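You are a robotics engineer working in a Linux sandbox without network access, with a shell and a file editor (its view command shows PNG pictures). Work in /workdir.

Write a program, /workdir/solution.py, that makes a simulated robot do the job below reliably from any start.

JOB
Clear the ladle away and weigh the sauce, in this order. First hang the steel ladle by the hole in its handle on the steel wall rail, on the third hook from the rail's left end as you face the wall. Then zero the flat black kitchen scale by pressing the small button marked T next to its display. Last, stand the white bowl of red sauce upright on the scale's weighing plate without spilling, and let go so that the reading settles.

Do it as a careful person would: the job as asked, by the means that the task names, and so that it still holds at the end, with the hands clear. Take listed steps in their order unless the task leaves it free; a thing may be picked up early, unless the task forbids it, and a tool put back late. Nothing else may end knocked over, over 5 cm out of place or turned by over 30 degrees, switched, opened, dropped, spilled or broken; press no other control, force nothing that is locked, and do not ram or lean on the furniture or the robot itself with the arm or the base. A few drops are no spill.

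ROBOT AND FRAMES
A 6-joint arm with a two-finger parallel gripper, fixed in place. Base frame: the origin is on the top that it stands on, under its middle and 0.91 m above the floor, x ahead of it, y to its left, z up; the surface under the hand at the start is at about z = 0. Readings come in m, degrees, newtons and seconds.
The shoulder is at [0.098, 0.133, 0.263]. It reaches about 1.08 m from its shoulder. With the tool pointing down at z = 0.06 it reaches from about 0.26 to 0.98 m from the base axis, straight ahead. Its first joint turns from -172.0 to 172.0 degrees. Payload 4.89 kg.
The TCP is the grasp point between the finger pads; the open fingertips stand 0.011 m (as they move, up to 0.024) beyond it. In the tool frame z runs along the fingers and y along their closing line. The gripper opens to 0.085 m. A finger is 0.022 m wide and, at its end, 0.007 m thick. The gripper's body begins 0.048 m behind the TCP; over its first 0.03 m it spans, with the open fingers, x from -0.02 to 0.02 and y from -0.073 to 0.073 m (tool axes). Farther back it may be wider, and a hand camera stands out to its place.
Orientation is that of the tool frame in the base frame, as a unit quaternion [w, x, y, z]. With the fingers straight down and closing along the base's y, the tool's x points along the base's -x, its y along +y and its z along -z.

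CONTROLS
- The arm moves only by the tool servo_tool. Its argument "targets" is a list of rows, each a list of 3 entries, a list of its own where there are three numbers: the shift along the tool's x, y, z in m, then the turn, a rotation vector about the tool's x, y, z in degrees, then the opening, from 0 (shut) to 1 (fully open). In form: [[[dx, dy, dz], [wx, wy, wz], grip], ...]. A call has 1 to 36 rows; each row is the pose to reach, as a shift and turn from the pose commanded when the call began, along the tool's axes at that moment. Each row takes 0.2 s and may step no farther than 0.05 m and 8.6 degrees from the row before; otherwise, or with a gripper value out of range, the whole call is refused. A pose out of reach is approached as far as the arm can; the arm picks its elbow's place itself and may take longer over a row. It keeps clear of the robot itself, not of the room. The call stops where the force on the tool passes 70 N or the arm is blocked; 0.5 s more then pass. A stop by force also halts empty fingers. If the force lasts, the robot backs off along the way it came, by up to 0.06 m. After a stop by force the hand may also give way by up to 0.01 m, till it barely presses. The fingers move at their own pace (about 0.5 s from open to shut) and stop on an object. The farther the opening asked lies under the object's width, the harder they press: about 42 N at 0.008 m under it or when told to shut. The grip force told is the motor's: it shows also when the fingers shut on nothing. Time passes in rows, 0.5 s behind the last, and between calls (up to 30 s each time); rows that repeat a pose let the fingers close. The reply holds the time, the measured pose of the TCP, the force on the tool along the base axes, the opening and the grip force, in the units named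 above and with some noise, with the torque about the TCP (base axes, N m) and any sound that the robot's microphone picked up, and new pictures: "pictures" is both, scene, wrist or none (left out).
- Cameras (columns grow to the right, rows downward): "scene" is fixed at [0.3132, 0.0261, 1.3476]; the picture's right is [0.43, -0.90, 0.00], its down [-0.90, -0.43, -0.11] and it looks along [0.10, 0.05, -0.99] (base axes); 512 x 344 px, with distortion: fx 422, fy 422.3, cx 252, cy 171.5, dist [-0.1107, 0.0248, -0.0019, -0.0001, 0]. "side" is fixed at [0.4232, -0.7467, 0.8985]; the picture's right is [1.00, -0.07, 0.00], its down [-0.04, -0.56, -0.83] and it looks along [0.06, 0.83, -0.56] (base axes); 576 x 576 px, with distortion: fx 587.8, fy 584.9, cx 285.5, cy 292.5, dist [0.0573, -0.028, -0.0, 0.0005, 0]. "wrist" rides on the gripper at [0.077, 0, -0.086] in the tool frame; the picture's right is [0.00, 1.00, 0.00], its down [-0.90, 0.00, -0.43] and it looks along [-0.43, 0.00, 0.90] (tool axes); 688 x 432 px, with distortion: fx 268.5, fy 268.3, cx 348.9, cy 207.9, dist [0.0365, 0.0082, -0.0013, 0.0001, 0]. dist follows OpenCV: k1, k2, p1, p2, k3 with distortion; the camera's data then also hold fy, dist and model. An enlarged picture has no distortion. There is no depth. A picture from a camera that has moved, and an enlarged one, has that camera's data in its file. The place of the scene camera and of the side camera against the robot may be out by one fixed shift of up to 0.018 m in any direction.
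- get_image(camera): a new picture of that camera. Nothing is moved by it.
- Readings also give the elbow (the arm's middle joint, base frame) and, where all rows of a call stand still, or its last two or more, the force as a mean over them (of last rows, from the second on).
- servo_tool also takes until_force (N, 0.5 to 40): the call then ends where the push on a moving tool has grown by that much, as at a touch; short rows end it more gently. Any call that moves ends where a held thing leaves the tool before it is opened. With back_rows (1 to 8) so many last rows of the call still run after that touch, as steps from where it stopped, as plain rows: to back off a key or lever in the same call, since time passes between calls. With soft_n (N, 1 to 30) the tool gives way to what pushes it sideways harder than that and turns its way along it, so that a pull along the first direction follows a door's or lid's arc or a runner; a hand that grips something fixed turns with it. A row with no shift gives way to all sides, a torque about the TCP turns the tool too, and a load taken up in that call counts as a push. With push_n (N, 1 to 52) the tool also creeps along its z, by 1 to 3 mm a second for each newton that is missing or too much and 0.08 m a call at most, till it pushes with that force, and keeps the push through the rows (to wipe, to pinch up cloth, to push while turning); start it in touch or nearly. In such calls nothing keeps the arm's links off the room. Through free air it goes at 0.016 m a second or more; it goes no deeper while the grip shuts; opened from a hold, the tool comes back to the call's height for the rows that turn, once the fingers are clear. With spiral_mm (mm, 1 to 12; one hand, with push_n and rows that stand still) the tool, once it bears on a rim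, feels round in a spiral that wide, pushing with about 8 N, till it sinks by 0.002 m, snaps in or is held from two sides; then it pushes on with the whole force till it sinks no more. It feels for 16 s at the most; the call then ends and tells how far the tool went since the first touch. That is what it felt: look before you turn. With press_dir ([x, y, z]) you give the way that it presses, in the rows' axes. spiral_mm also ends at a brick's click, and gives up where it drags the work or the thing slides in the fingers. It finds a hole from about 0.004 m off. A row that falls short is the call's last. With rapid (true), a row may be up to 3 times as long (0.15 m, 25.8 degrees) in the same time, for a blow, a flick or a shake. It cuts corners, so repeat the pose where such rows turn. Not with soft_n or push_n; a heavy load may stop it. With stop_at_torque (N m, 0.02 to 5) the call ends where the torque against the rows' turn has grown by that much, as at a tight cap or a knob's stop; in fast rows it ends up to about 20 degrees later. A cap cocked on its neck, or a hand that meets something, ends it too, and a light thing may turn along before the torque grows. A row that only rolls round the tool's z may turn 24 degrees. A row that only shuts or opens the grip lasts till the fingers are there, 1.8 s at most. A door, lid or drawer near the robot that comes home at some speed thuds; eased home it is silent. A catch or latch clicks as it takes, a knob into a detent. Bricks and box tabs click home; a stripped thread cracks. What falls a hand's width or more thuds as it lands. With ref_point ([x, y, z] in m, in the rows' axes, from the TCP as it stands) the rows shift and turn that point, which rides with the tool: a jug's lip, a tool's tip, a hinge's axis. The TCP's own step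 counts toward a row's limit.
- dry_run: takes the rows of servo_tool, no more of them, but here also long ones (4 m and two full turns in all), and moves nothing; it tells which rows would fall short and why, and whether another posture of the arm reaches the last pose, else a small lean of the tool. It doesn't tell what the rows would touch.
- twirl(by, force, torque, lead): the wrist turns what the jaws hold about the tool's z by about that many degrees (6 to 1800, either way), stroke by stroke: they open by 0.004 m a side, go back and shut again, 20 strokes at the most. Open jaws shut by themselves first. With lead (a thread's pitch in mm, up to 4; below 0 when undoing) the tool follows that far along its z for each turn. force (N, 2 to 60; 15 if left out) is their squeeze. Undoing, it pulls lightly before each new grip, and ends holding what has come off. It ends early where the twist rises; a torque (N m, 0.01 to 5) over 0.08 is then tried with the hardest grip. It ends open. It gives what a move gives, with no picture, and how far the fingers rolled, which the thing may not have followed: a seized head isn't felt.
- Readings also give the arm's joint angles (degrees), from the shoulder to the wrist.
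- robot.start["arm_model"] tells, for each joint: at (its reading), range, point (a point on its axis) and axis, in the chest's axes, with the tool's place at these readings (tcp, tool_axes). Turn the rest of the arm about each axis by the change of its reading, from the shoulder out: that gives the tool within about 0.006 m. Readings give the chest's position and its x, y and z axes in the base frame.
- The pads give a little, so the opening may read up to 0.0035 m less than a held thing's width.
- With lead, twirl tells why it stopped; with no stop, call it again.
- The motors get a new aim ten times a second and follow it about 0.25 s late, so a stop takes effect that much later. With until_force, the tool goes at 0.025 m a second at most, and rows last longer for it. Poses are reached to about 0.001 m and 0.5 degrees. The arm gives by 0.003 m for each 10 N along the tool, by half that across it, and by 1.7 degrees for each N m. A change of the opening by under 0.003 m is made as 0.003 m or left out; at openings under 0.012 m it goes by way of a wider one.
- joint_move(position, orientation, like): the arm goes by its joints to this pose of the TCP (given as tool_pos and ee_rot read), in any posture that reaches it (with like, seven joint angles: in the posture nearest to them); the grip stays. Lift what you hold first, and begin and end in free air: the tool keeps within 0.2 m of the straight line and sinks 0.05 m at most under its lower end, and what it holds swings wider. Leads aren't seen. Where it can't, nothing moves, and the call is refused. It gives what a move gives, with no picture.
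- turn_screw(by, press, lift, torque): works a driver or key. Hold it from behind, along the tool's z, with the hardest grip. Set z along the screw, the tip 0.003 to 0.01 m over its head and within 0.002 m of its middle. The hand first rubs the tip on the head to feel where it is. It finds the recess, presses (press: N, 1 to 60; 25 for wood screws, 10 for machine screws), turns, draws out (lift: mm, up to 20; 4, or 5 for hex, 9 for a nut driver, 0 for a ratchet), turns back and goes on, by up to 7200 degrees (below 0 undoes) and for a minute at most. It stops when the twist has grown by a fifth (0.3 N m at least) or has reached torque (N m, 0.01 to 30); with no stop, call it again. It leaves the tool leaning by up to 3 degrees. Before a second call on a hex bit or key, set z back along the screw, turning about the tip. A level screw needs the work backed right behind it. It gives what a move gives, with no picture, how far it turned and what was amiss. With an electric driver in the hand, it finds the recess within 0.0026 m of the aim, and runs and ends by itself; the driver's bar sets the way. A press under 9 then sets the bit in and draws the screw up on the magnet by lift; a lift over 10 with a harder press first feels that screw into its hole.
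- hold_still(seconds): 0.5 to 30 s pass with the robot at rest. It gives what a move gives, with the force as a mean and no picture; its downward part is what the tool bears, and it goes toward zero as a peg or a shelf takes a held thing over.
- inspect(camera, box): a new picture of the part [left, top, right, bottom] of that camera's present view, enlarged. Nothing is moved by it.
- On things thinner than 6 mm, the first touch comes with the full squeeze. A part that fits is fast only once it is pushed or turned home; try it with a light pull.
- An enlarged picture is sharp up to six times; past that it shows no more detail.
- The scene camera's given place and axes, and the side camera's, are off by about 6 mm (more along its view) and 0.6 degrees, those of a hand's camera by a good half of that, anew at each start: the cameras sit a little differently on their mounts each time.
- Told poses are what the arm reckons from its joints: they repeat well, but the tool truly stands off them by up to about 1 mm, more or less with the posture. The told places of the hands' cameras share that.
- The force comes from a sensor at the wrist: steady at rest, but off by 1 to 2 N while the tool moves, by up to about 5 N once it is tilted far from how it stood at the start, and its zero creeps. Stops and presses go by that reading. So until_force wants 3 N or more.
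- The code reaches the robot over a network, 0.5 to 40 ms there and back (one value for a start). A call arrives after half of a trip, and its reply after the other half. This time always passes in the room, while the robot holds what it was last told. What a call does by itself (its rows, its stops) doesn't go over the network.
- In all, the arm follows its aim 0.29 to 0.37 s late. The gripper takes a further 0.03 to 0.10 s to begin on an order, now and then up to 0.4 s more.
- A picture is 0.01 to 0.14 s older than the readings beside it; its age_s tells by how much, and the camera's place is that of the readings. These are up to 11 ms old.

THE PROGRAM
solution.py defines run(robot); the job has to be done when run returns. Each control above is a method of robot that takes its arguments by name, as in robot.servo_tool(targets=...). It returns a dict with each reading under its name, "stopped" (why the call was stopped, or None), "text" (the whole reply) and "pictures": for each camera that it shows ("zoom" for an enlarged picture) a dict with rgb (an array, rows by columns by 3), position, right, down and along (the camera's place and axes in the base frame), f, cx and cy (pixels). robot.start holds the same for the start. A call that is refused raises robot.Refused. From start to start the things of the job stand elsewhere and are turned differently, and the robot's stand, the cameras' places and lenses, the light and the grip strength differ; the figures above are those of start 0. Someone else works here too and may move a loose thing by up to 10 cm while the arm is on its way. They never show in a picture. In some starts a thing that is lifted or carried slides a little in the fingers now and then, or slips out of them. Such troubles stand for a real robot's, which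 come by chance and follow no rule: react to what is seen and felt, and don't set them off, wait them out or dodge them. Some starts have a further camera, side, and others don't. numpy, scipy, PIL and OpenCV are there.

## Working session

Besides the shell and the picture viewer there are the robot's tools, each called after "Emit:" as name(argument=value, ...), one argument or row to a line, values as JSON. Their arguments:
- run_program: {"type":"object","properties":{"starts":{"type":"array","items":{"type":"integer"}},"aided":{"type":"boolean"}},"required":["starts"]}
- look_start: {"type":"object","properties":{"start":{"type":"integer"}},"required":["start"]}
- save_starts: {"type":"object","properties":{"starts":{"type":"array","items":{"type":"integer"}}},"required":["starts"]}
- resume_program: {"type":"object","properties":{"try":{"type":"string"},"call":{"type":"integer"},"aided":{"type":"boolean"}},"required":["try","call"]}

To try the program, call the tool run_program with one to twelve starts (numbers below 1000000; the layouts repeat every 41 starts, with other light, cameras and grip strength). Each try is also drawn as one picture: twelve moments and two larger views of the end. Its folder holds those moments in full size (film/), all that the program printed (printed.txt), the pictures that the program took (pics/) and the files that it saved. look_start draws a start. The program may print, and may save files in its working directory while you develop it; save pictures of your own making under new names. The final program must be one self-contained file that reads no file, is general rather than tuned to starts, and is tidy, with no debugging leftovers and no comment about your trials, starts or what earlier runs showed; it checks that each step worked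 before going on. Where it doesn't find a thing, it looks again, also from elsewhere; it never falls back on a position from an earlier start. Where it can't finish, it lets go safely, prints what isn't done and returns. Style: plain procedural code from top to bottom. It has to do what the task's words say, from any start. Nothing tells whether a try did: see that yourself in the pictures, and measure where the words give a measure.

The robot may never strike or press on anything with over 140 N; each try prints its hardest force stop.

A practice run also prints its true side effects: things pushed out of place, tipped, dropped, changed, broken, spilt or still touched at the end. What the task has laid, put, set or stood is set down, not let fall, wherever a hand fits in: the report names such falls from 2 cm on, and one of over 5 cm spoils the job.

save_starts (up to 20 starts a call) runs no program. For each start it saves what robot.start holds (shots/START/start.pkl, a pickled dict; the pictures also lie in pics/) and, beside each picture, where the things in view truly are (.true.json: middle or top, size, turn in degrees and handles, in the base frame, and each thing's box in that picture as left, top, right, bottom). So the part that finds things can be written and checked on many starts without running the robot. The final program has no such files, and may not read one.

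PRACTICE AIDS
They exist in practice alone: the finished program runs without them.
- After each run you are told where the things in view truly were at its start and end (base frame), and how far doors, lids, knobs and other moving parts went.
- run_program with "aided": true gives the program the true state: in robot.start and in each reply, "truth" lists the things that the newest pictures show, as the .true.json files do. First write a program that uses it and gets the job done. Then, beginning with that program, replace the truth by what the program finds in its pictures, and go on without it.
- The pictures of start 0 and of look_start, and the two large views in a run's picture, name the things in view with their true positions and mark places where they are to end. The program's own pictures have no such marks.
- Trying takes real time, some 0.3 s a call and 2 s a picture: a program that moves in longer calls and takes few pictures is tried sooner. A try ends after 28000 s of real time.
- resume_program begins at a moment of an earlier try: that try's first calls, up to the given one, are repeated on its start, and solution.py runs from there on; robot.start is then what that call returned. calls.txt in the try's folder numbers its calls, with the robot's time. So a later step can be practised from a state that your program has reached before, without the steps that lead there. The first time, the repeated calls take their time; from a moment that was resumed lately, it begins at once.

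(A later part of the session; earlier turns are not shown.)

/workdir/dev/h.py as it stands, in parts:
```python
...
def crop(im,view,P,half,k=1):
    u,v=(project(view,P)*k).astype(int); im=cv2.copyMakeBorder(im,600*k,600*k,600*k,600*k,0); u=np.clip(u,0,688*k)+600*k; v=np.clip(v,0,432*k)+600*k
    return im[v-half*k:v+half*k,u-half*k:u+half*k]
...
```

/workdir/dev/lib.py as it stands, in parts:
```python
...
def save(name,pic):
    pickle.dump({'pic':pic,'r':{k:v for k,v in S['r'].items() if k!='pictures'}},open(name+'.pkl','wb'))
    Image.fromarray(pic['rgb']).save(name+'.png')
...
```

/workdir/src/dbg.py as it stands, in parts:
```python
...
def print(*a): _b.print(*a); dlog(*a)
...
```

View /workdir/dev/a.png

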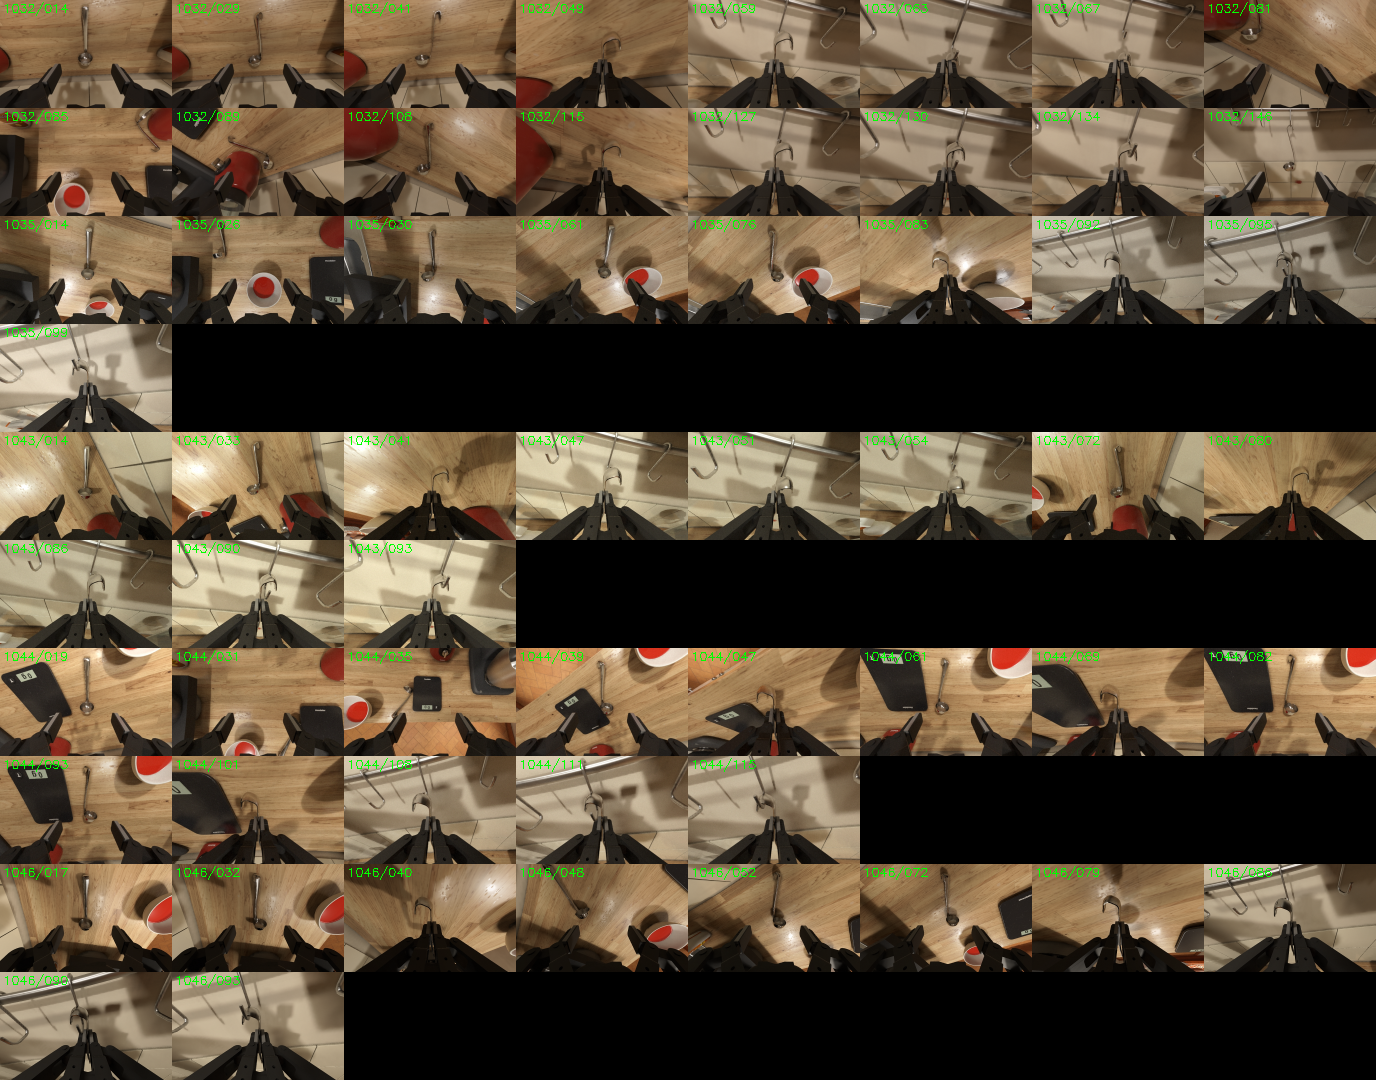

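Emit:
run_program(
  starts=[1049,1052,1054,1055,1057,1060,1062,1063,1065,1091],
)

```text
start 1049: the program ran to its end; ended at 165 s after 84 calls; force stops 0; side effects: none; picture: runs/046_start1049/film.png
truly, at the start (base frame, m): sauce ladle middle [0.455, 0.235, 0.03], turned -7.0 degrees; third utensil rail hook top [0.4, 0.339, 0.515], turned 0.0 degrees; kitchen scale tare button middle [0.805, -0.088, 0.019], slid to -0.0 (shut 0.0, open 0.002); small bowl middle [0.471, -0.111, 0.034], turned 112.0 degrees; kitchen scale pan top [0.75, 0.016, 0.018], turned 0.0 degrees
truly, at the end (base frame, m): sauce ladle middle [0.389, 0.344, 0.42], turned 30.0 degrees; third utensil rail hook top [0.4, 0.339, 0.515], turned 0.0 degrees; kitchen scale tare button middle [0.805, -0.088, 0.019], slid to -0.0 (shut 0.0, open 0.002); small bowl middle [0.753, 0.017, 0.052], turned 115.0 degrees; kitchen scale pan top [0.75, 0.016, 0.018], turned 0.0 degrees; blender speed dial middle [0.8, 0.165, 0.085], turned to 0.0 degrees (shut 0.0, open 120.0); kitchen scale middle [0.75, -0.002, 0.009], turned 0.0 degrees; blender jug middle [0.825, 0.258, 0.253], turned 0.0 degrees; blender drive middle [0.8, 0.258, 0.147], turned to -0.0 degrees (shut 0.0, open 180.0); blender lid middle [0.8, 0.258, 0.362], turned 0.0 degrees; blender middle [0.8, 0.258, 0.075], turned 0.0 degrees; stand mixer beater middle [1.11, 0.048, 0.131], turned to 0.0 degrees (shut 0.0, open 180.0); stand mixer head middle [1.11, 0.129, 0.286], turned to 0.0 degrees (shut 0.0, open 50.0); mixer bowl middle [1.128, 0.048, 0.116], turned 0.0 degrees; kitchen unit cupboard drawer middle [0.937, 0.025, -0.132], slid to 0.0 (shut 0.0, open 0.475); stand mixer middle [1.11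, 0.118, 0.112], turned 0.0 degrees
truly, parts that move: kitchen scale tare button slides from 0 (shut) to 2 (open) mm: -0 at the start, -0 to 1.7 on the way, -0 at the end; blender drive turns from 0 (shut) to 180 (open) degrees: -0 at the start, -0 to -0 on the way, -0 at the end; blender speed dial turns from 0 (shut) to 120 (open) degrees: 0 at the start, 0 to 0 on the way, 0 at the end; top kitchen unit drawer slides from 0 (shut) to 475 (open) mm: 0 at the start, 0 to 0 on the way, 0 at the end; second kitchen unit drawer slides from 0 (shut) to 475 (open) mm: 0 at the start, 0 to 0 on the way, 0 at the end; spray bottle trigger turns from 0 (shut) to 20 (open) degrees: -0 at the start, -0 to -0 on the way, -0 at the end; stand mixer beater turns from 0 (shut) to 180 (open) degrees: 0 at the start, 0 to 0 on the way, 0 at the end; stand mixer head turns from 0 (shut) to 50 (open) degrees: 0 at the start, 0 to 0 on the way, 0 at the end
Done: the ladle hangs on the third hook, the scale was zeroed, and the bowl stands on it.

start 1052: the program ran to its end; ended at 221 s after 99 calls; force stops 0; side effects: none; picture: runs/046_start1052/film.png
truly, at the start (base frame, m): sauce ladle middle [0.38, 0.013, 0.03], turned 152.0 degrees; third utensil rail hook top [0.487, -0.008, 0.515], turned -45.0 degrees; kitchen scale tare button middle [0.492, -0.576, 0.019], slid to -0.0 (shut 0.0, open 0.002); small bowl middle [0.282, -0.306, 0.034], turned 56.0 degrees; kitchen scale pan top [0.527, -0.463, 0.018], turned -45.0 degrees; wall cupboard light button middle [0.412, -0.224, 0.596], slid to -0.0 (shut 0.0, open 0.002)
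truly, at the end (base frame, m): sauce ladle middle [0.483, 0.002, 0.42], turned -23.0 degrees; third utensil rail hook top [0.487, -0.008, 0.515], turned -45.0 degrees; kitchen scale tare button middle [0.492, -0.576, 0.019], slid to -0.0 (shut 0.0, open 0.002); small bowl middle [0.524, -0.467, 0.052], turned 105.0 degrees; kitchen scale pan top [0.527, -0.463, 0.018], turned -45.0 degrees; blender speed dial middle [0.647, -0.413, 0.085], turned to 0.0 degrees (shut 0.0, open 120.0); blender jug middle [0.73, -0.366, 0.253], turned -45.0 degrees; blender drive middle [0.713, -0.348, 0.147], turned to -0.0 degrees (shut 0.0, open 180.0); kitchen scale middle [0.514, -0.476, 0.009], turned -45.0 degrees; blender lid middle [0.713, -0.348, 0.362], turned -45.0 degrees; blender middle [0.713, -0.348, 0.075], turned -45.0 degrees; stand mixer head middle [0.84, -0.658, 0.286], turned to 0.0 degrees (shut 0.0, open 50.0); stand mixer beater middle [0.784, -0.716, 0.131], turned to 0.0 degrees (shut 0.0, open 180.0); mixer bowl middle [0.796, -0.729, 0.116], turned -45.0 degrees; stand mixer middle [0.833, -0.666, 0.112], turned -45.0 degrees; wall cupboard light button middle [0.412, -0.224, 0.596], slid to -0.0 (shut 0.0, open 0.002)
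truly, parts that move: kitchen scale tare button slides from 0 (shut) to 2 (open) mm: -0 at the start, -0 to 1.8 on the way, -0 at the end; wall cupboard light button slides from 0 (shut) to 2 (open) mm: -0 at the start, -0 to -0 on the way, -0 at the end; spray bottle trigger turns from 0 (shut) to 20 (open) degrees: -0 at the start, -0 to -0 on the way, -0 at the end; blender drive turns from 0 (shut) to 180 (open) degrees: -0 at the start, -0 to -0 on the way, -0 at the end; blender speed dial turns from 0 (shut) to 120 (open) degrees: 0 at the start, 0 to 0 on the way, 0 at the end; stand mixer beater turns from 0 (shut) to 180 (open) degrees: 0 at the start, 0 to 0 on the way, 0 at the end; stand mixer head turns from 0 (shut) to 50 (open) degrees: 0 at the start, 0 to 0 on the way, 0 at the end
Done: the ladle hangs on the third hook, the scale was zeroed, and the bowl stands on it.

start 1054: the program ran to its end; ended at 173 s after 82 calls; force stops 0; side effects: none; picture: runs/046_start1054/film.png
truly, at the start (base frame, m): sauce ladle middle [0.426, 0.135, 0.03], turned -87.0 degrees; third utensil rail hook top [0.4, 0.289, 0.515], turned 0.0 degrees; kitchen scale tare button middle [0.887, -0.186, 0.019], slid to -0.0 (shut 0.0, open 0.002); small bowl middle [0.426, -0.081, 0.034], turned -18.0 degrees; kitchen scale pan top [0.832, -0.082, 0.018], turned 0.0 degrees; left wall cupboard door middle [0.65, 0.027, 0.969], turned to 0.0 degrees (shut 0.0, open 108.0)
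truly, at the end (base frame, m): sauce ladle middle [0.411, 0.291, 0.421], turned 143.0 degrees; third utensil rail hook top [0.4, 0.289, 0.515], turned 0.0 degrees; kitchen scale tare button middle [0.887, -0.186, 0.019], slid to -0.0 (shut 0.0, open 0.002); small bowl middle [0.83, -0.081, 0.052], turned -18.0 degrees; kitchen scale pan top [0.832, -0.082, 0.018], turned 0.0 degrees; kitchen scale middle [0.832, -0.1, 0.009], turned 0.0 degrees; blender speed dial middle [0.8, 0.115, 0.085], turned to 0.0 degrees (shut 0.0, open 120.0); blender jug middle [0.825, 0.208, 0.253], turned 0.0 degrees; blender middle [0.8, 0.208, 0.075], turned 0.0 degrees; blender lid middle [0.8, 0.208, 0.362], turned 0.0 degrees; stand mixer beater middle [1.11, -0.002, 0.131], turned to 0.0 degrees (shut 0.0, open 180.0); mixer bowl middle [1.128, -0.002, 0.116], turned 0.0 degrees; stand mixer head middle [1.11, 0.079, 0.286], turned to 0.0 degrees (shut 0.0, open 50.0); kitchen unit cupboard drawer middle [0.937, -0.025, -0.132], slid to 0.0 (shut 0.0, open 0.475); stand mixer middle [1.11, 0.068, 0.112], turned 0.0 degrees
truly, parts that move: kitchen scale tare button slides from 0 (shut) to 2 (open) mm: -0 at the start, -0 to 1.5 on the way, -0 at the end; left wall cupboard door turns from 0 (shut) to 108 (open) degrees: 0 at the start, 0 to 0 on the way, 0 at the end; blender drive turns from 0 (shut) to 180 (open) degrees: -0 at the start, -0 to -0 on the way, -0 at the end; top kitchen unit drawer slides from 0 (shut) to 475 (open) mm: 0 at the start, 0 to 0 on the way, 0 at the end; blender speed dial turns from 0 (shut) to 120 (open) degrees: 0 at the start, 0 to 0 on the way, 0 at the end; second kitchen unit drawer slides from 0 (shut) to 475 (open) mm: 0 at the start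, 0 to 0 on the way, 0 at the end; spray bottle trigger turns from 0 (shut) to 20 (open) degrees: -0 at the start, -0 to -0 on the way, -0 at the end; stand mixer beater turns from 0 (shut) to 180 (open) degrees: 0 at the start, 0 to 0 on the way, 0 at the end
Done: the ladle hangs on the third hook, the scale was zeroed, and the bowl stands on it.

start 1055: the program ran to its end; ended at 351 s after 171 calls; force stops 0; side effects: none; picture: runs/046_start1055/film.png
truly, at the start (base frame, m): sauce ladle middle [0.583, 0.118, 0.03], turned 142.0 degrees; third utensil rail hook top [0.4, 0.339, 0.515], turned 0.0 degrees; kitchen scale tare button middle [0.805, -0.216, 0.019], slid to -0.0 (shut 0.0, open 0.002); small bowl middle [0.45, -0.136, 0.034], turned -156.0 degrees; kitchen scale pan top [0.75, -0.112, 0.018], turned 0.0 degrees; left wall cupboard door middle [0.65, 0.077, 0.969], turned to 0.0 degrees (shut 0.0, open 108.0)
truly, at the end (base frame, m): sauce ladle middle [0.409, 0.343, 0.42], turned 147.0 degrees; third utensil rail hook top [0.4, 0.339, 0.515], turned 0.0 degrees; kitchen scale tare button middle [0.805, -0.216, 0.019], slid to -0.0 (shut 0.0, open 0.002); small bowl middle [0.753, -0.112, 0.052], turned -155.0 degrees; kitchen scale pan top [0.75, -0.112, 0.018], turned 0.0 degrees; kitchen scale middle [0.75, -0.13, 0.009], turned 0.0 degrees; blender speed dial middle [0.8, 0.165, 0.085], turned to 0.0 degrees (shut 0.0, open 120.0); blender jug middle [0.825, 0.258, 0.253], turned 0.0 degrees; blender drive middle [0.8, 0.258, 0.147], turned to -0.0 degrees (shut 0.0, open 180.0); blender lid middle [0.8, 0.258, 0.362], turned 0.0 degrees; blender middle [0.8, 0.258, 0.075], turned 0.0 degrees; stand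 mixer beater middle [1.11, 0.048, 0.131], turned to 0.0 degrees (shut 0.0, open 180.0); mixer bowl middle [1.128, 0.048, 0.116], turned 0.0 degrees; kitchen unit cupboard drawer middle [0.937, 0.025, -0.132], slid to 0.0 (shut 0.0, open 0.475); stand mixer head middle [1.11, 0.129, 0.286], turned to 0.0 degrees (shut 0.0, open 50.0)
truly, parts that move: kitchen scale tare button slides from 0 (shut) to 2 (open) mm: -0 at the start, -0 to 1.6 on the way, -0 at the end; left wall cupboard door turns from 0 (shut) to 108 (open) degrees: 0 at the start, 0 to 0 on the way, 0 at the end; top kitchen unit drawer slides from 0 (shut) to 475 (open) mm: 0 at the start, 0 to 0 on the way, 0 at the end; blender speed dial turns from 0 (shut) to 120 (open) degrees: 0 at the start, 0 to 0 on the way, 0 at the end; blender drive turns from 0 (shut) to 180 (open) degrees: -0 at the start, -0 to -0 on the way, -0 at the end; kitchen unit cupboard drawer slides from 0 (shut) to 475 (open) mm: 0 at the start, 0 to 0 on the way, 0 at the end; second kitchen unit drawer slides from 0 (shut) to 475 (open) mm: 0 at the start, 0 to 0 on the way, 0 at the end; spray bottle trigger turns from 0 (shut) to 20 (open) degrees: -0 at the start, -0 to -0 on the way, -0 at the end
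Done: the ladle hangs on the third hook, the scale was zeroed, and the bowl stands on it.

start 1057: the program ran to its end; ended at 340 s after 156 calls; force stops 0; side effects: none; picture: runs/046_start1057/film.png
truly, at the start (base frame, m): sauce ladle middle [0.492, -0.124, 0.03], turned -173.0 degrees; third utensil rail hook top [0.558, 0.063, 0.515], turned -45.0 degrees; kitchen scale tare button middle [0.455, -0.613, 0.019], slid to -0.0 (shut 0.0, open 0.002); small bowl middle [0.388, -0.329, 0.034], turned -155.0 degrees; kitchen scale pan top [0.49, -0.5, 0.018], turned -45.0 degrees; left wall cupboard door middle [0.55, -0.299, 0.969], turned to 0.0 degrees (shut 0.0, open 108.0)
truly, at the end (base frame, m): sauce ladle middle [0.556, 0.074, 0.42], turned -8.0 degrees; third utensil rail hook top [0.558, 0.063, 0.515], turned -45.0 degrees; kitchen scale tare button middle [0.455, -0.613, 0.019], slid to -0.0 (shut 0.0, open 0.002); small bowl middle [0.491, -0.497, 0.052], turned -152.0 degrees; kitchen scale pan top [0.49, -0.5, 0.018], turned -45.0 degrees; kitchen scale middle [0.477, -0.513, 0.009], turned -45.0 degrees; blender speed dial middle [0.718, -0.342, 0.085], turned to 0.0 degrees (shut 0.0, open 120.0); blender jug middle [0.801, -0.295, 0.253], turned -45.0 degrees; blender lid middle [0.784, -0.277, 0.362], turned -45.0 degrees; blender middle [0.784, -0.277, 0.075], turned -45.0 degrees; stand mixer beater middle [0.855, -0.645, 0.131], turned to 0.0 degrees (shut 0.0, open 180.0); mixer bowl middle [0.867, -0.657, 0.116], turned -45.0 degrees; stand mixer head middle [0.911, -0.587, 0.286], turned to 0.0 degrees (shut 0.0, open 50.0); kitchen unit cupboard drawer middle [0.715, -0.538, -0.132], slid to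 0.0 (shut 0.0, open 0.475)
truly, parts that move: kitchen scale tare button slides from 0 (shut) to 2 (open) mm: -0 at the start, -0 to 1.5 on the way, -0 at the end; left wall cupboard door turns from 0 (shut) to 108 (open) degrees: 0 at the start, 0 to 0 on the way, 0 at the end; top kitchen unit drawer slides from 0 (shut) to 475 (open) mm: 0 at the start, 0 to 0 on the way, 0 at the end; blender speed dial turns from 0 (shut) to 120 (open) degrees: 0 at the start, 0 to 0 on the way, 0 at the end; blender drive turns from 0 (shut) to 180 (open) degrees: -0 at the start, -0 to -0 on the way, -0 at the end; second kitchen unit drawer slides from 0 (shut) to 475 (open) mm: 0 at the start, 0 to 0 on the way, 0 at the end; stand mixer beater turns from 0 (shut) to 180 (open) degrees: 0 at the start, 0 to 0 on the way, 0 at the end; kitchen unit cupboard drawer slides from 0 (shut) to 475 (open) mm: 0 at the start, 0 to 0 on the way, 0 at the end
Done: the ladle hangs on the third hook, the scale was zeroed, and the bowl stands on it.

start 1060: the program ran to its end; ended at 186 s after 89 calls; force stops 0; side effects: none; picture: runs/046_start1060/film.png
truly, at the start (base frame, m): sauce ladle middle [0.449, 0.102, 0.03], turned 99.0 degrees; third utensil rail hook top [0.4, 0.339, 0.515], turned 0.0 degrees; kitchen scale tare button middle [0.766, -0.136, 0.019], slid to -0.0 (shut 0.0, open 0.002); small bowl middle [0.327, -0.145, 0.034], turned 69.0 degrees; kitchen scale pan top [0.711, -0.032, 0.018], turned 0.0 degrees
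truly, at the end (base frame, m): sauce ladle middle [0.392, 0.343, 0.421], turned 25.0 degrees; third utensil rail hook top [0.4, 0.339, 0.515], turned 0.0 degrees; kitchen scale tare button middle [0.766, -0.136, 0.019], slid to -0.0 (shut 0.0, open 0.002); small bowl middle [0.711, -0.03, 0.052], turned 47.0 degrees; kitchen scale pan top [0.711, -0.032, 0.018], turned 0.0 degrees; kitchen scale middle [0.711, -0.05, 0.009], turned 0.0 degrees; blender speed dial middle [0.8, 0.165, 0.085], turned to 0.0 degrees (shut 0.0, open 120.0); blender jug middle [0.825, 0.258, 0.253], turned 0.0 degrees; blender drive middle [0.8, 0.258, 0.147], turned to -0.0 degrees (shut 0.0, open 180.0); blender lid middle [0.8, 0.258, 0.362], turned 0.0 degrees; blender middle [0.8, 0.258, 0.075], turned 0.0 degrees; stand mixer beater middle [1.11, 0.048, 0.131], turned to 0.0 degrees (shut 0.0, open 180.0); stand mixer head middle [1.11, 0.129, 0.286], turned to 0.0 degrees (shut 0.0, open 50.0); mixer bowl middle [1.128, 0.048, 0.116], turned 0.0 degrees; kitchen unit cupboard drawer middle [0.937, 0.025, -0.132], slid to 0.0 (shut 0.0, open 0.475)
truly, parts that move: kitchen scale tare button slides from 0 (shut) to 2 (open) mm: -0 at the start, -0 to 2 on the way, -0 at the end; top kitchen unit drawer slides from 0 (shut) to 475 (open) mm: 0 at the start, 0 to 0 on the way, 0 at the end; blender speed dial turns from 0 (shut) to 120 (open) degrees: 0 at the start, 0 to 0 on the way, 0 at the end; blender drive turns from 0 (shut) to 180 (open) degrees: -0 at the start, -0 to -0 on the way, -0 at the end; second kitchen unit drawer slides from 0 (shut) to 475 (open) mm: 0 at the start, 0 to 0 on the way, 0 at the end; stand mixer beater turns from 0 (shut) to 180 (open) degrees: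 0 at the start, 0 to 0 on the way, 0 at the end; kitchen unit cupboard drawer slides from 0 (shut) to 475 (open) mm: 0 at the start, 0 to 0 on the way, 0 at the end; stand mixer head turns from 0 (shut) to 50 (open) degrees: 0 at the start, 0 to 0 on the way, 0 at the end
Done: the ladle hangs on the third hook, the scale was zeroed, and the bowl stands on it.

start 1062: the program ran to its end; ended at 155 s after 80 calls; force stops 0; side effects: none; picture: runs/046_start1062/film.png
truly, at the start (base frame, m): sauce ladle middle [0.613, 0.133, 0.03], turned -107.0 degrees; third utensil rail hook top [0.4, 0.339, 0.515], turned 0.0 degrees; kitchen scale tare button middle [0.922, -0.136, 0.019], slid to -0.0 (shut 0.0, open 0.002); small bowl middle [0.663, -0.145, 0.034], turned -168.0 degrees; kitchen scale pan top [0.867, -0.032, 0.018], turned 0.0 degrees
truly, at the end (base frame, m): sauce ladle middle [0.39, 0.344, 0.42], turned 31.0 degrees; third utensil rail hook top [0.4, 0.339, 0.515], turned 0.0 degrees; kitchen scale tare button middle [0.922, -0.136, 0.019], slid to -0.0 (shut 0.0, open 0.002); small bowl middle [0.865, -0.029, 0.052], turned 160.0 degrees; kitchen scale pan top [0.867, -0.032, 0.018], turned 0.0 degrees; blender speed dial middle [0.8, 0.165, 0.085], turned to 0.0 degrees (shut 0.0, open 120.0); kitchen scale middle [0.867, -0.05, 0.009], turned 0.0 degrees; blender jug middle [0.825, 0.258, 0.253], turned 0.0 degrees; blender drive middle [0.8, 0.258, 0.147], turned to -0.0 degrees (shut 0.0, open 180.0); stand mixer beater middle [1.11, 0.048, 0.131], turned to 0.0 degrees (shut 0.0, open 180.0); blender middle [0.8, 0.258, 0.075], turned 0.0 degrees; blender lid middle [0.8, 0.258, 0.362], turned 0.0 degrees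; mixer bowl middle [1.128, 0.048, 0.116], turned 0.0 degrees; stand mixer head middle [1.11, 0.129, 0.286], turned to 0.0 degrees (shut 0.0, open 50.0); stand mixer middle [1.11, 0.118, 0.112], turned 0.0 degrees; kitchen unit cupboard drawer middle [0.937, 0.025, -0.132], slid to 0.0 (shut 0.0, open 0.475)
truly, parts that move: kitchen scale tare button slides from 0 (shut) to 2 (open) mm: -0 at the start, -0 to 1.5 on the way, -0 at the end; blender speed dial turns from 0 (shut) to 120 (open) degrees: 0 at the start, 0 to 0 on the way, 0 at the end; blender drive turns from 0 (shut) to 180 (open) degrees: -0 at the start, -0 to -0 on the way, -0 at the end; kitchen unit cupboard drawer slides from 0 (shut) to 475 (open) mm: 0 at the start, 0 to 0 on the way, 0 at the end; top kitchen unit drawer slides from 0 (shut) to 475 (open) mm: 0 at the start, 0 to 0 on the way, 0 at the end; spray bottle trigger turns from 0 (shut) to 20 (open) degrees: -0 at the start, -0 to -0 on the way, -0 at the end; stand mixer beater turns from 0 (shut) to 180 (open) degrees: 0 at the start, 0 to 0 on the way, 0 at the end; stand mixer head turns from 0 (shut) to 50 (open) degrees: 0 at the start, 0 to 0 on the way, 0 at the end
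Done: the ladle hangs on the third hook, the scale was zeroed, and the bowl stands on it.

start 1063: the program ran to its end; ended at 165 s after 82 calls; force stops 0; side effects: none; picture: runs/046_start1063/film.png
truly, at the start (base frame, m): sauce ladle middle [0.445, -0.048, 0.03], turned 167.0 degrees; third utensil rail hook top [0.558, 0.063, 0.515], turned -45.0 degrees; kitchen scale tare button middle [0.562, -0.505, 0.019], slid to -0.0 (shut 0.0, open 0.002); small bowl middle [0.355, -0.28, 0.034], turned 54.0 degrees; kitchen scale pan top [0.597, -0.393, 0.018], turned -45.0 degrees
truly, at the end (base frame, m): sauce ladle middle [0.566, 0.058, 0.421], turned 99.0 degrees; third utensil rail hook top [0.558, 0.063, 0.515], turned -45.0 degrees; kitchen scale tare button middle [0.562, -0.505, 0.019], slid to -0.0 (shut 0.0, open 0.002); small bowl middle [0.598, -0.394, 0.052], turned 68.0 degrees; kitchen scale pan top [0.597, -0.393, 0.018], turned -45.0 degrees; blender speed dial middle [0.718, -0.342, 0.085], turned to 0.0 degrees (shut 0.0, open 120.0); blender jug middle [0.801, -0.295, 0.253], turned -45.0 degrees; kitchen scale middle [0.584, -0.406, 0.009], turned -45.0 degrees; blender lid middle [0.784, -0.277, 0.362], turned -45.0 degrees; blender middle [0.784, -0.277, 0.075], turned -45.0 degrees; stand mixer head middle [0.911, -0.587, 0.286], turned to 0.0 degrees (shut 0.0, open 50.0); stand mixer beater middle [0.855, -0.645, 0.131], turned to 0.0 degrees (shut 0.0, open 180.0); mixer bowl middle [0.867, -0.657, 0.116], turned -45.0 degrees; kitchen unit cupboard drawer middle [0.715, -0.538, -0.132], slid to 0.0 (shut 0.0, open 0.475); stand mixer middle [0.904, -0.595, 0.112], turned -45.0 degrees
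truly, parts that move: kitchen scale tare button slides from 0 (shut) to 2 (open) mm: -0 at the start, -0 to 1.6 on the way, -0 at the end; wall cupboard light button slides from 0 (shut) to 2 (open) mm: -0 at the start, -0 to -0 on the way, -0 at the end; top kitchen unit drawer slides from 0 (shut) to 475 (open) mm: 0 at the start, 0 to 0 on the way, 0 at the end; blender drive turns from 0 (shut) to 180 (open) degrees: -0 at the start, -0 to -0 on the way, -0 at the end; blender speed dial turns from 0 (shut) to 120 (open) degrees: 0 at the start, 0 to 0 on the way, 0 at the end; stand mixer beater turns from 0 (shut) to 180 (open) degrees: 0 at the start, 0 to 0 on the way, 0 at the end; kitchen unit cupboard drawer slides from 0 (shut) to 475 (open) mm: 0 at the start, 0 to 0 on the way, 0 at the end; stand mixer head turns from 0 (shut) to 50 (open) degrees: 0 at the start, 0 to 0 on the way, 0 at the end
Done: the ladle hangs on the third hook, the scale was zeroed, and the bowl stands on it.

start 1065: the program ran to its end; ended at 181 s after 82 calls; force stops 0; side effects: none; picture: runs/046_start1065/film.png
truly, at the start (base frame, m): sauce ladle middle [0.354, 0.095, 0.03], turned 1.0 degrees; third utensil rail hook top [0.4, 0.289, 0.515], turned 0.0 degrees; kitchen scale tare button middle [0.767, -0.186, 0.019], slid to -0.0 (shut 0.0, open 0.002); small bowl middle [0.346, -0.034, 0.034], turned -9.0 degrees; kitchen scale pan top [0.712, -0.082, 0.018], turned 0.0 degrees
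truly, at the end (base frame, m): sauce ladle middle [0.391, 0.296, 0.42], turned 35.0 degrees; third utensil rail hook top [0.4, 0.289, 0.515], turned 0.0 degrees; kitchen scale tare button middle [0.767, -0.186, 0.019], slid to -0.0 (shut 0.0, open 0.002); small bowl middle [0.711, -0.084, 0.052], turned -2.0 degrees; kitchen scale pan top [0.712, -0.082, 0.018], turned 0.0 degrees; kitchen scale middle [0.712, -0.1, 0.009], turned 0.0 degrees; blender speed dial middle [0.8, 0.115, 0.085], turned to 0.0 degrees (shut 0.0, open 120.0); blender jug middle [0.825, 0.208, 0.253], turned 0.0 degrees; blender lid middle [0.8, 0.208, 0.362], turned 0.0 degrees; blender middle [0.8, 0.208, 0.075], turned 0.0 degrees; mixer bowl middle [1.128, -0.002, 0.116], turned 0.0 degrees; kitchen unit cupboard drawer middle [0.937, -0.025, -0.132], slid to 0.0 (shut 0.0, open 0.475)
truly, parts that move: kitchen scale tare button slides from 0 (shut) to 2 (open) mm: -0 at the start, -0 to 1.7 on the way, -0 at the end; left wall cupboard door turns from 0 (shut) to 108 (open) degrees: 0 at the start, 0 to 0 on the way, 0 at the end; top kitchen unit drawer slides from 0 (shut) to 475 (open) mm: 0 at the start, 0 to 0 on the way, 0 at the end; second kitchen unit drawer slides from 0 (shut) to 475 (open) mm: 0 at the start, 0 to 0 on the way, 0 at the end; blender speed dial turns from 0 (shut) to 120 (open) degrees: 0 at the start, 0 to 0 on the way, 0 at the end; kitchen unit cupboard drawer slides from 0 (shut) to 475 (open) mm: 0 at the start, 0 to 0 on the way, 0 at the end
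Done: the ladle hangs on the third hook, the scale was zeroed, and the bowl stands on it.

start 1091: the program ran to its end; ended at 218 s after 101 calls; force stops 0; side effects: none; picture: runs/046_start1091/film.png
truly, at the start (base frame, m): sauce ladle middle [0.253, 0.233, 0.03], turned 0.0 degrees; third utensil rail hook top [0.35, 0.289, 0.515], turned 0.0 degrees; kitchen scale tare button middle [0.723, -0.186, 0.019], slid to -0.0 (shut 0.0, open 0.002); small bowl middle [0.317, -0.181, 0.034], turned 0.0 degrees; kitchen scale pan top [0.668, -0.082, 0.018], turned 0.0 degrees
truly, at the end (base frame, m): sauce ladle middle [0.339, 0.293, 0.42], turned 25.0 degrees; third utensil rail hook top [0.35, 0.289, 0.515], turned 0.0 degrees; kitchen scale tare button middle [0.723, -0.186, 0.019], slid to -0.0 (shut 0.0, open 0.002); small bowl middle [0.671, -0.083, 0.052], turned 46.0 degrees; kitchen scale pan top [0.668, -0.082, 0.018], turned 0.0 degrees; kitchen scale middle [0.668, -0.1, 0.009], turned 0.0 degrees; blender speed dial middle [0.75, 0.115, 0.085], turned to 0.0 degrees (shut 0.0, open 120.0); blender jug middle [0.775, 0.208, 0.253], turned 0.0 degrees; blender drive middle [0.75, 0.208, 0.147], turned to -0.0 degrees (shut 0.0, open 180.0); blender lid middle [0.75, 0.208, 0.362], turned 0.0 degrees; blender middle [0.75, 0.208, 0.075], turned 0.0 degrees; stand mixer beater middle [1.06, -0.002, 0.131], turned to 0.0 degrees (shut 0.0, open 180.0); mixer bowl middle [1.078, -0.002, 0.116], turned 0.0 degrees; kitchen unit cupboard drawer middle [0.887, -0.025, -0.132], slid to 0.0 (shut 0.0, open 0.475); stand mixer head middle [1.06, 0.079, 0.286], turned to 0.0 degrees (shut 0.0, open 50.0)
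truly, parts that move: kitchen scale tare button slides from 0 (shut) to 2 (open) mm: -0 at the start, -0 to 1.7 on the way, -0 at the end; left wall cupboard door turns from 0 (shut) to 108 (open) degrees: 0 at the start, 0 to 0 on the way, 0 at the end; top kitchen unit drawer slides from 0 (shut) to 475 (open) mm: 0 at the start, 0 to 0 on the way, 0 at the end; spray bottle trigger turns from 0 (shut) to 20 (open) degrees: -0 at the start, -0 to -0 on the way, -0 at the end; second kitchen unit drawer slides from 0 (shut) to 475 (open) mm: 0 at the start, 0 to 0 on the way, 0 at the end; blender speed dial turns from 0 (shut) to 120 (open) degrees: 0 at the start, 0 to 0 on the way, 0 at the end; blender drive turns from 0 (shut) to 180 (open) degrees: -0 at the start, -0 to -0 on the way, -0 at the end; stand mixer beater turns from 0 (shut) to 180 (open) degrees: 0 at the start, 0 to 0 on the way, 0 at the end
Done: the ladle hangs on the third hook, the scale was zeroed, and the bowl stands on it.
```

```bash
cd /workdir; cmp solution.py final_v1.py && echo same; ls runs | grep 046; ls runs/046_start1055; ls runs/046_start1055/pics | head -80; cat runs/046_start1055/printed.txt
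```

```text
same
045_start1046
046_start1049
046_start1052
046_start1054
046_start1055
046_start1057
046_start1060
046_start1062
046_start1063
046_start1065
046_start1091
calls.txt
film
film.png
pics
printed.txt
solution.py
000_scene.json
000_scene.png
000_side.json
000_side.png
000_wrist.json
000_wrist.png
005_wrist.json
005_wrist.png
006_wrist.json
006_wrist.png
010_wrist.json
010_wrist.png
014_wrist.json
014_wrist.png
018_wrist.json
018_wrist.png
022_wrist.json
022_wrist.png
037_wrist.json
037_wrist.png
045_wrist.json
045_wrist.png
059_wrist.json
059_wrist.png
067_wrist.json
067_wrist.png
075_wrist.json
075_wrist.png
078_wrist.json
078_wrist.png
090_wrist.json
090_wrist.png
102_wrist.json
102_wrist.png
105_wrist.json
105_wrist.png
112_wrist.json
112_wrist.png
119_wrist.json
119_wrist.png
123_wrist.json
123_wrist.png
126_wrist.json
126_wrist.png
138_wrist.json
138_wrist.png
141_wrist.json
141_wrist.png
148_wrist.json
148_wrist.png
155_wrist.json
155_wrist.png
158_wrist.json
158_wrist.png
161_wrist.json
161_wrist.png
168_wrist.json
168_wrist.png
171_wrist.json
171_wrist.png
176_wrist.json
176_wrist.png
184_wrist.json
184_wrist.png
187_wrist.json
187_wrist.png
198_wrist.json
198_wrist.png
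206_wrist.json
206_wrist.png
Done: the ladle hangs on the third hook, the scale was zeroed, and the bowl stands on it.
```

```bash
cd /workdir; for s in 1049 1052 1054 1055 1057 1060 1062 1063 1065 1091; do echo "== $s"; wc -l runs/046_start$s/calls.txt; cat runs/046_start$s/printed.txt; done; head -c 3000 runs/046_start1055/calls.txt
```

```text
== 1049
84 runs/046_start1049/calls.txt
Done: the ladle hangs on the third hook, the scale was zeroed, and the bowl stands on it.
== 1052
99 runs/046_start1052/calls.txt
Done: the ladle hangs on the third hook, the scale was zeroed, and the bowl stands on it.
== 1054
82 runs/046_start1054/calls.txt
Done: the ladle hangs on the third hook, the scale was zeroed, and the bowl stands on it.
== 1055
171 runs/046_start1055/calls.txt
Done: the ladle hangs on the third hook, the scale was zeroed, and the bowl stands on it.
== 1057
156 runs/046_start1057/calls.txt
Done: the ladle hangs on the third hook, the scale was zeroed, and the bowl stands on it.
== 1060
89 runs/046_start1060/calls.txt
Done: the ladle hangs on the third hook, the scale was zeroed, and the bowl stands on it.
== 1062
80 runs/046_start1062/calls.txt
Done: the ladle hangs on the third hook, the scale was zeroed, and the bowl stands on it.
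== 1063
82 runs/046_start1063/calls.txt
Done: the ladle hangs on the third hook, the scale was zeroed, and the bowl stands on it.
== 1065
82 runs/046_start1065/calls.txt
Done: the ladle hangs on the third hook, the scale was zeroed, and the bowl stands on it.
== 1091
101 runs/046_start1091/calls.txt
Done: the ladle hangs on the third hook, the scale was zeroed, and the bowl stands on it.
1 1.5 s servo_tool
2 4.4 s servo_tool
3 7.2 s servo_tool
4 7.2 s get_image
5 7.5 s get_image
6 9.4 s servo_tool
7 12.7 s servo_tool
8 12.7 s get_image
9 16.9 s servo_tool
10 19.6 s servo_tool
11 19.6 s get_image
12 23.5 s servo_tool
13 26.6 s servo_tool
14 26.6 s get_image
15 30.9 s servo_tool
16 38.8 s servo_tool
17 38.8 s get_image
18 43.8 s servo_tool
19 45.2 s servo_tool
20 48.3 s servo_tool
21 49.7 s servo_tool
22 53.0 s servo_tool
23 54.0 s hold_still
24 54.9 s servo_tool
25 56.4 s servo_tool
26 58.2 s servo_tool
27 59.9 s servo_tool
28 61.8 s servo_tool
29 61.8 s get_image
30 66.4 s servo_tool
31 68.1 s servo_tool
32 71.2 s servo_tool
33 72.8 s servo_tool
34 74.9 s servo_tool
35 74.9 s get_image
36 77.1 s servo_tool
37 78.1 s hold_still
38 79.3 s servo_tool
39 80.8 s servo_tool
40 81.8 s hold_still
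41 84.5 s servo_tool
42 85.9 s servo_tool
43 87.8 s servo_tool
44 89.4 s servo_tool
45 91.3 s servo_tool
46 91.3 s get_image
47 95.8 s servo_tool
48 97.5 s servo_tool
49 100.5 s servo_tool
50 102.2 s servo_tool
51 104.2 s servo_tool
52 104.2 s get_image
53 106.4 s servo_tool
54 110.9 s servo_tool
55 111.9 s hold_still
56 113.8 s servo_tool
57 117.3 s servo_tool
58 117.3 s get_image
59 121.4 s servo_tool
60 122.7 s servo_tool
61 122.7 s get_image
62 127.5 s servo_tool
63 134.1 s servo_tool
64 135.5 s joint_move
65 138.8 s servo_tool
66 142.4 s servo_tool
67 145.5 s servo_tool
68 146.9 s servo_tool
69 149.0 s servo_tool
70 149.0 s get_image
71 151.1 s servo_tool
72 153.8 s servo_tool
73 154.8 s hold_still
74 156.7 s servo_tool
75 161.1 s servo_tool
76 162.5 s joint_move
77 166.4 s servo_tool
78 171.3 s servo_tool
79 171.3 s get_image
80 175.3 s servo_tool
81 176.8 s servo_tool
82 176.8 s get_image
83 181.3 s servo_tool
84 183.0 s servo_tool
85 186.0 s servo_tool
86 187.7 s servo_tool
87 189.7 s servo_tool
88 189.7 s get_image
89 191.8 s servo_tool
90 194.9 s servo_tool
91 199.0 s servo_tool
92 200.9 s servo_tool
93 201.9 s hold_still
94 201.9 s get_image
95 205.2 s servo_tool
96 206.2 s hold_still
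97 206.2 s get_image
98 209.3 s servo_tool
99 210.3 s hold_still
100 210.3 s get_image
101 211.7 s servo_tool
102 213.8 s servo_tool
103 214.8 s hold_still
104 216.0 s servo_tool
105 217.7 s servo_tool
106 223.1 s servo_tool
107 224.1 s hold_still
108 225.9 s servo_tool
109 228.0 s servo_tool
110 228.0 s get_image
111 232.1 s servo_tool
112 234.4 s servo_tool
113 234.4 s get_image
114 238.6 s servo_tool
115 240.3 s servo_tool
116 243.3 s servo_tool
117 245.0 s servo_tool
118 247.1 s servo_tool
119 247.1 s get_image
120 249.3 s servo_tool
121 256.0 s servo_tool
122 257.9 s servo_tool
123 259.8 s servo_tool
124 260.8 s hold_still
125 260.8 s get_image
126 263.6 s servo_tool
127 264.6 s hold_still
128 264.6 s get_image
129 266.8 s servo_tool
130 267.8 s hold_still
131 267.8 s get_image
132 269.8 s servo_tool
133 271.6 s servo_tool
134 273.3 s servo_tool
135 275.1 s servo_tool
136 277.1 s hold_still
137 277.1 s get_image
138 278.6 s servo_tool
139 282.7 s se
```

```bash
cd /workdir; mkdir -p dev; cat > dev/mont.py <<'E'
import sys,glob
from PIL import Image, ImageDraw
def mont(s,out):
    fs=sorted(glob.glob(f'runs/046_start{s}/pics/*_wrist.png'))
    W,H=300,188; n=6
    im=Image.new('RGB',(W*n,H*((len(fs)+n-1)//n)))
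    for i,f in enumerate(fs):
        p=Image.open(f).convert('RGB').resize((W,H)); ImageDraw.Draw(p).text((4,4),f.split('/')[-1][:3],fill=(255,255,0))
        im.paste(p,((i%n)*W,(i//n)*H))
    im.save(out)
for s in (1055,1057,1052,1091): mont(s,f'dev/m{s}.png')
ims=[]
for s in (1049,1052,1054,1055,1057,1060,1062,1063,1065,1091):
    p=Image.open(f'runs/046_start{s}/film.png').convert('RGB'); p=p.crop((0,p.height-400,p.width,p.height)); p=p.resize((900,int(400*900/p.width)))
    ImageDraw.Draw(p).text((4,20),str(s),fill=(255,255,0)); ims.append(p)
im=Image.new('RGB',(1800,ims[0].height*5))
for i,p in enumerate(ims): im.paste(p,((i%2)*900,(i//2)*ims[0].height))
im.save('dev/a.png'); print(im.size)
E
python3 dev/mont.py
```

```text
(1800, 1405)
```

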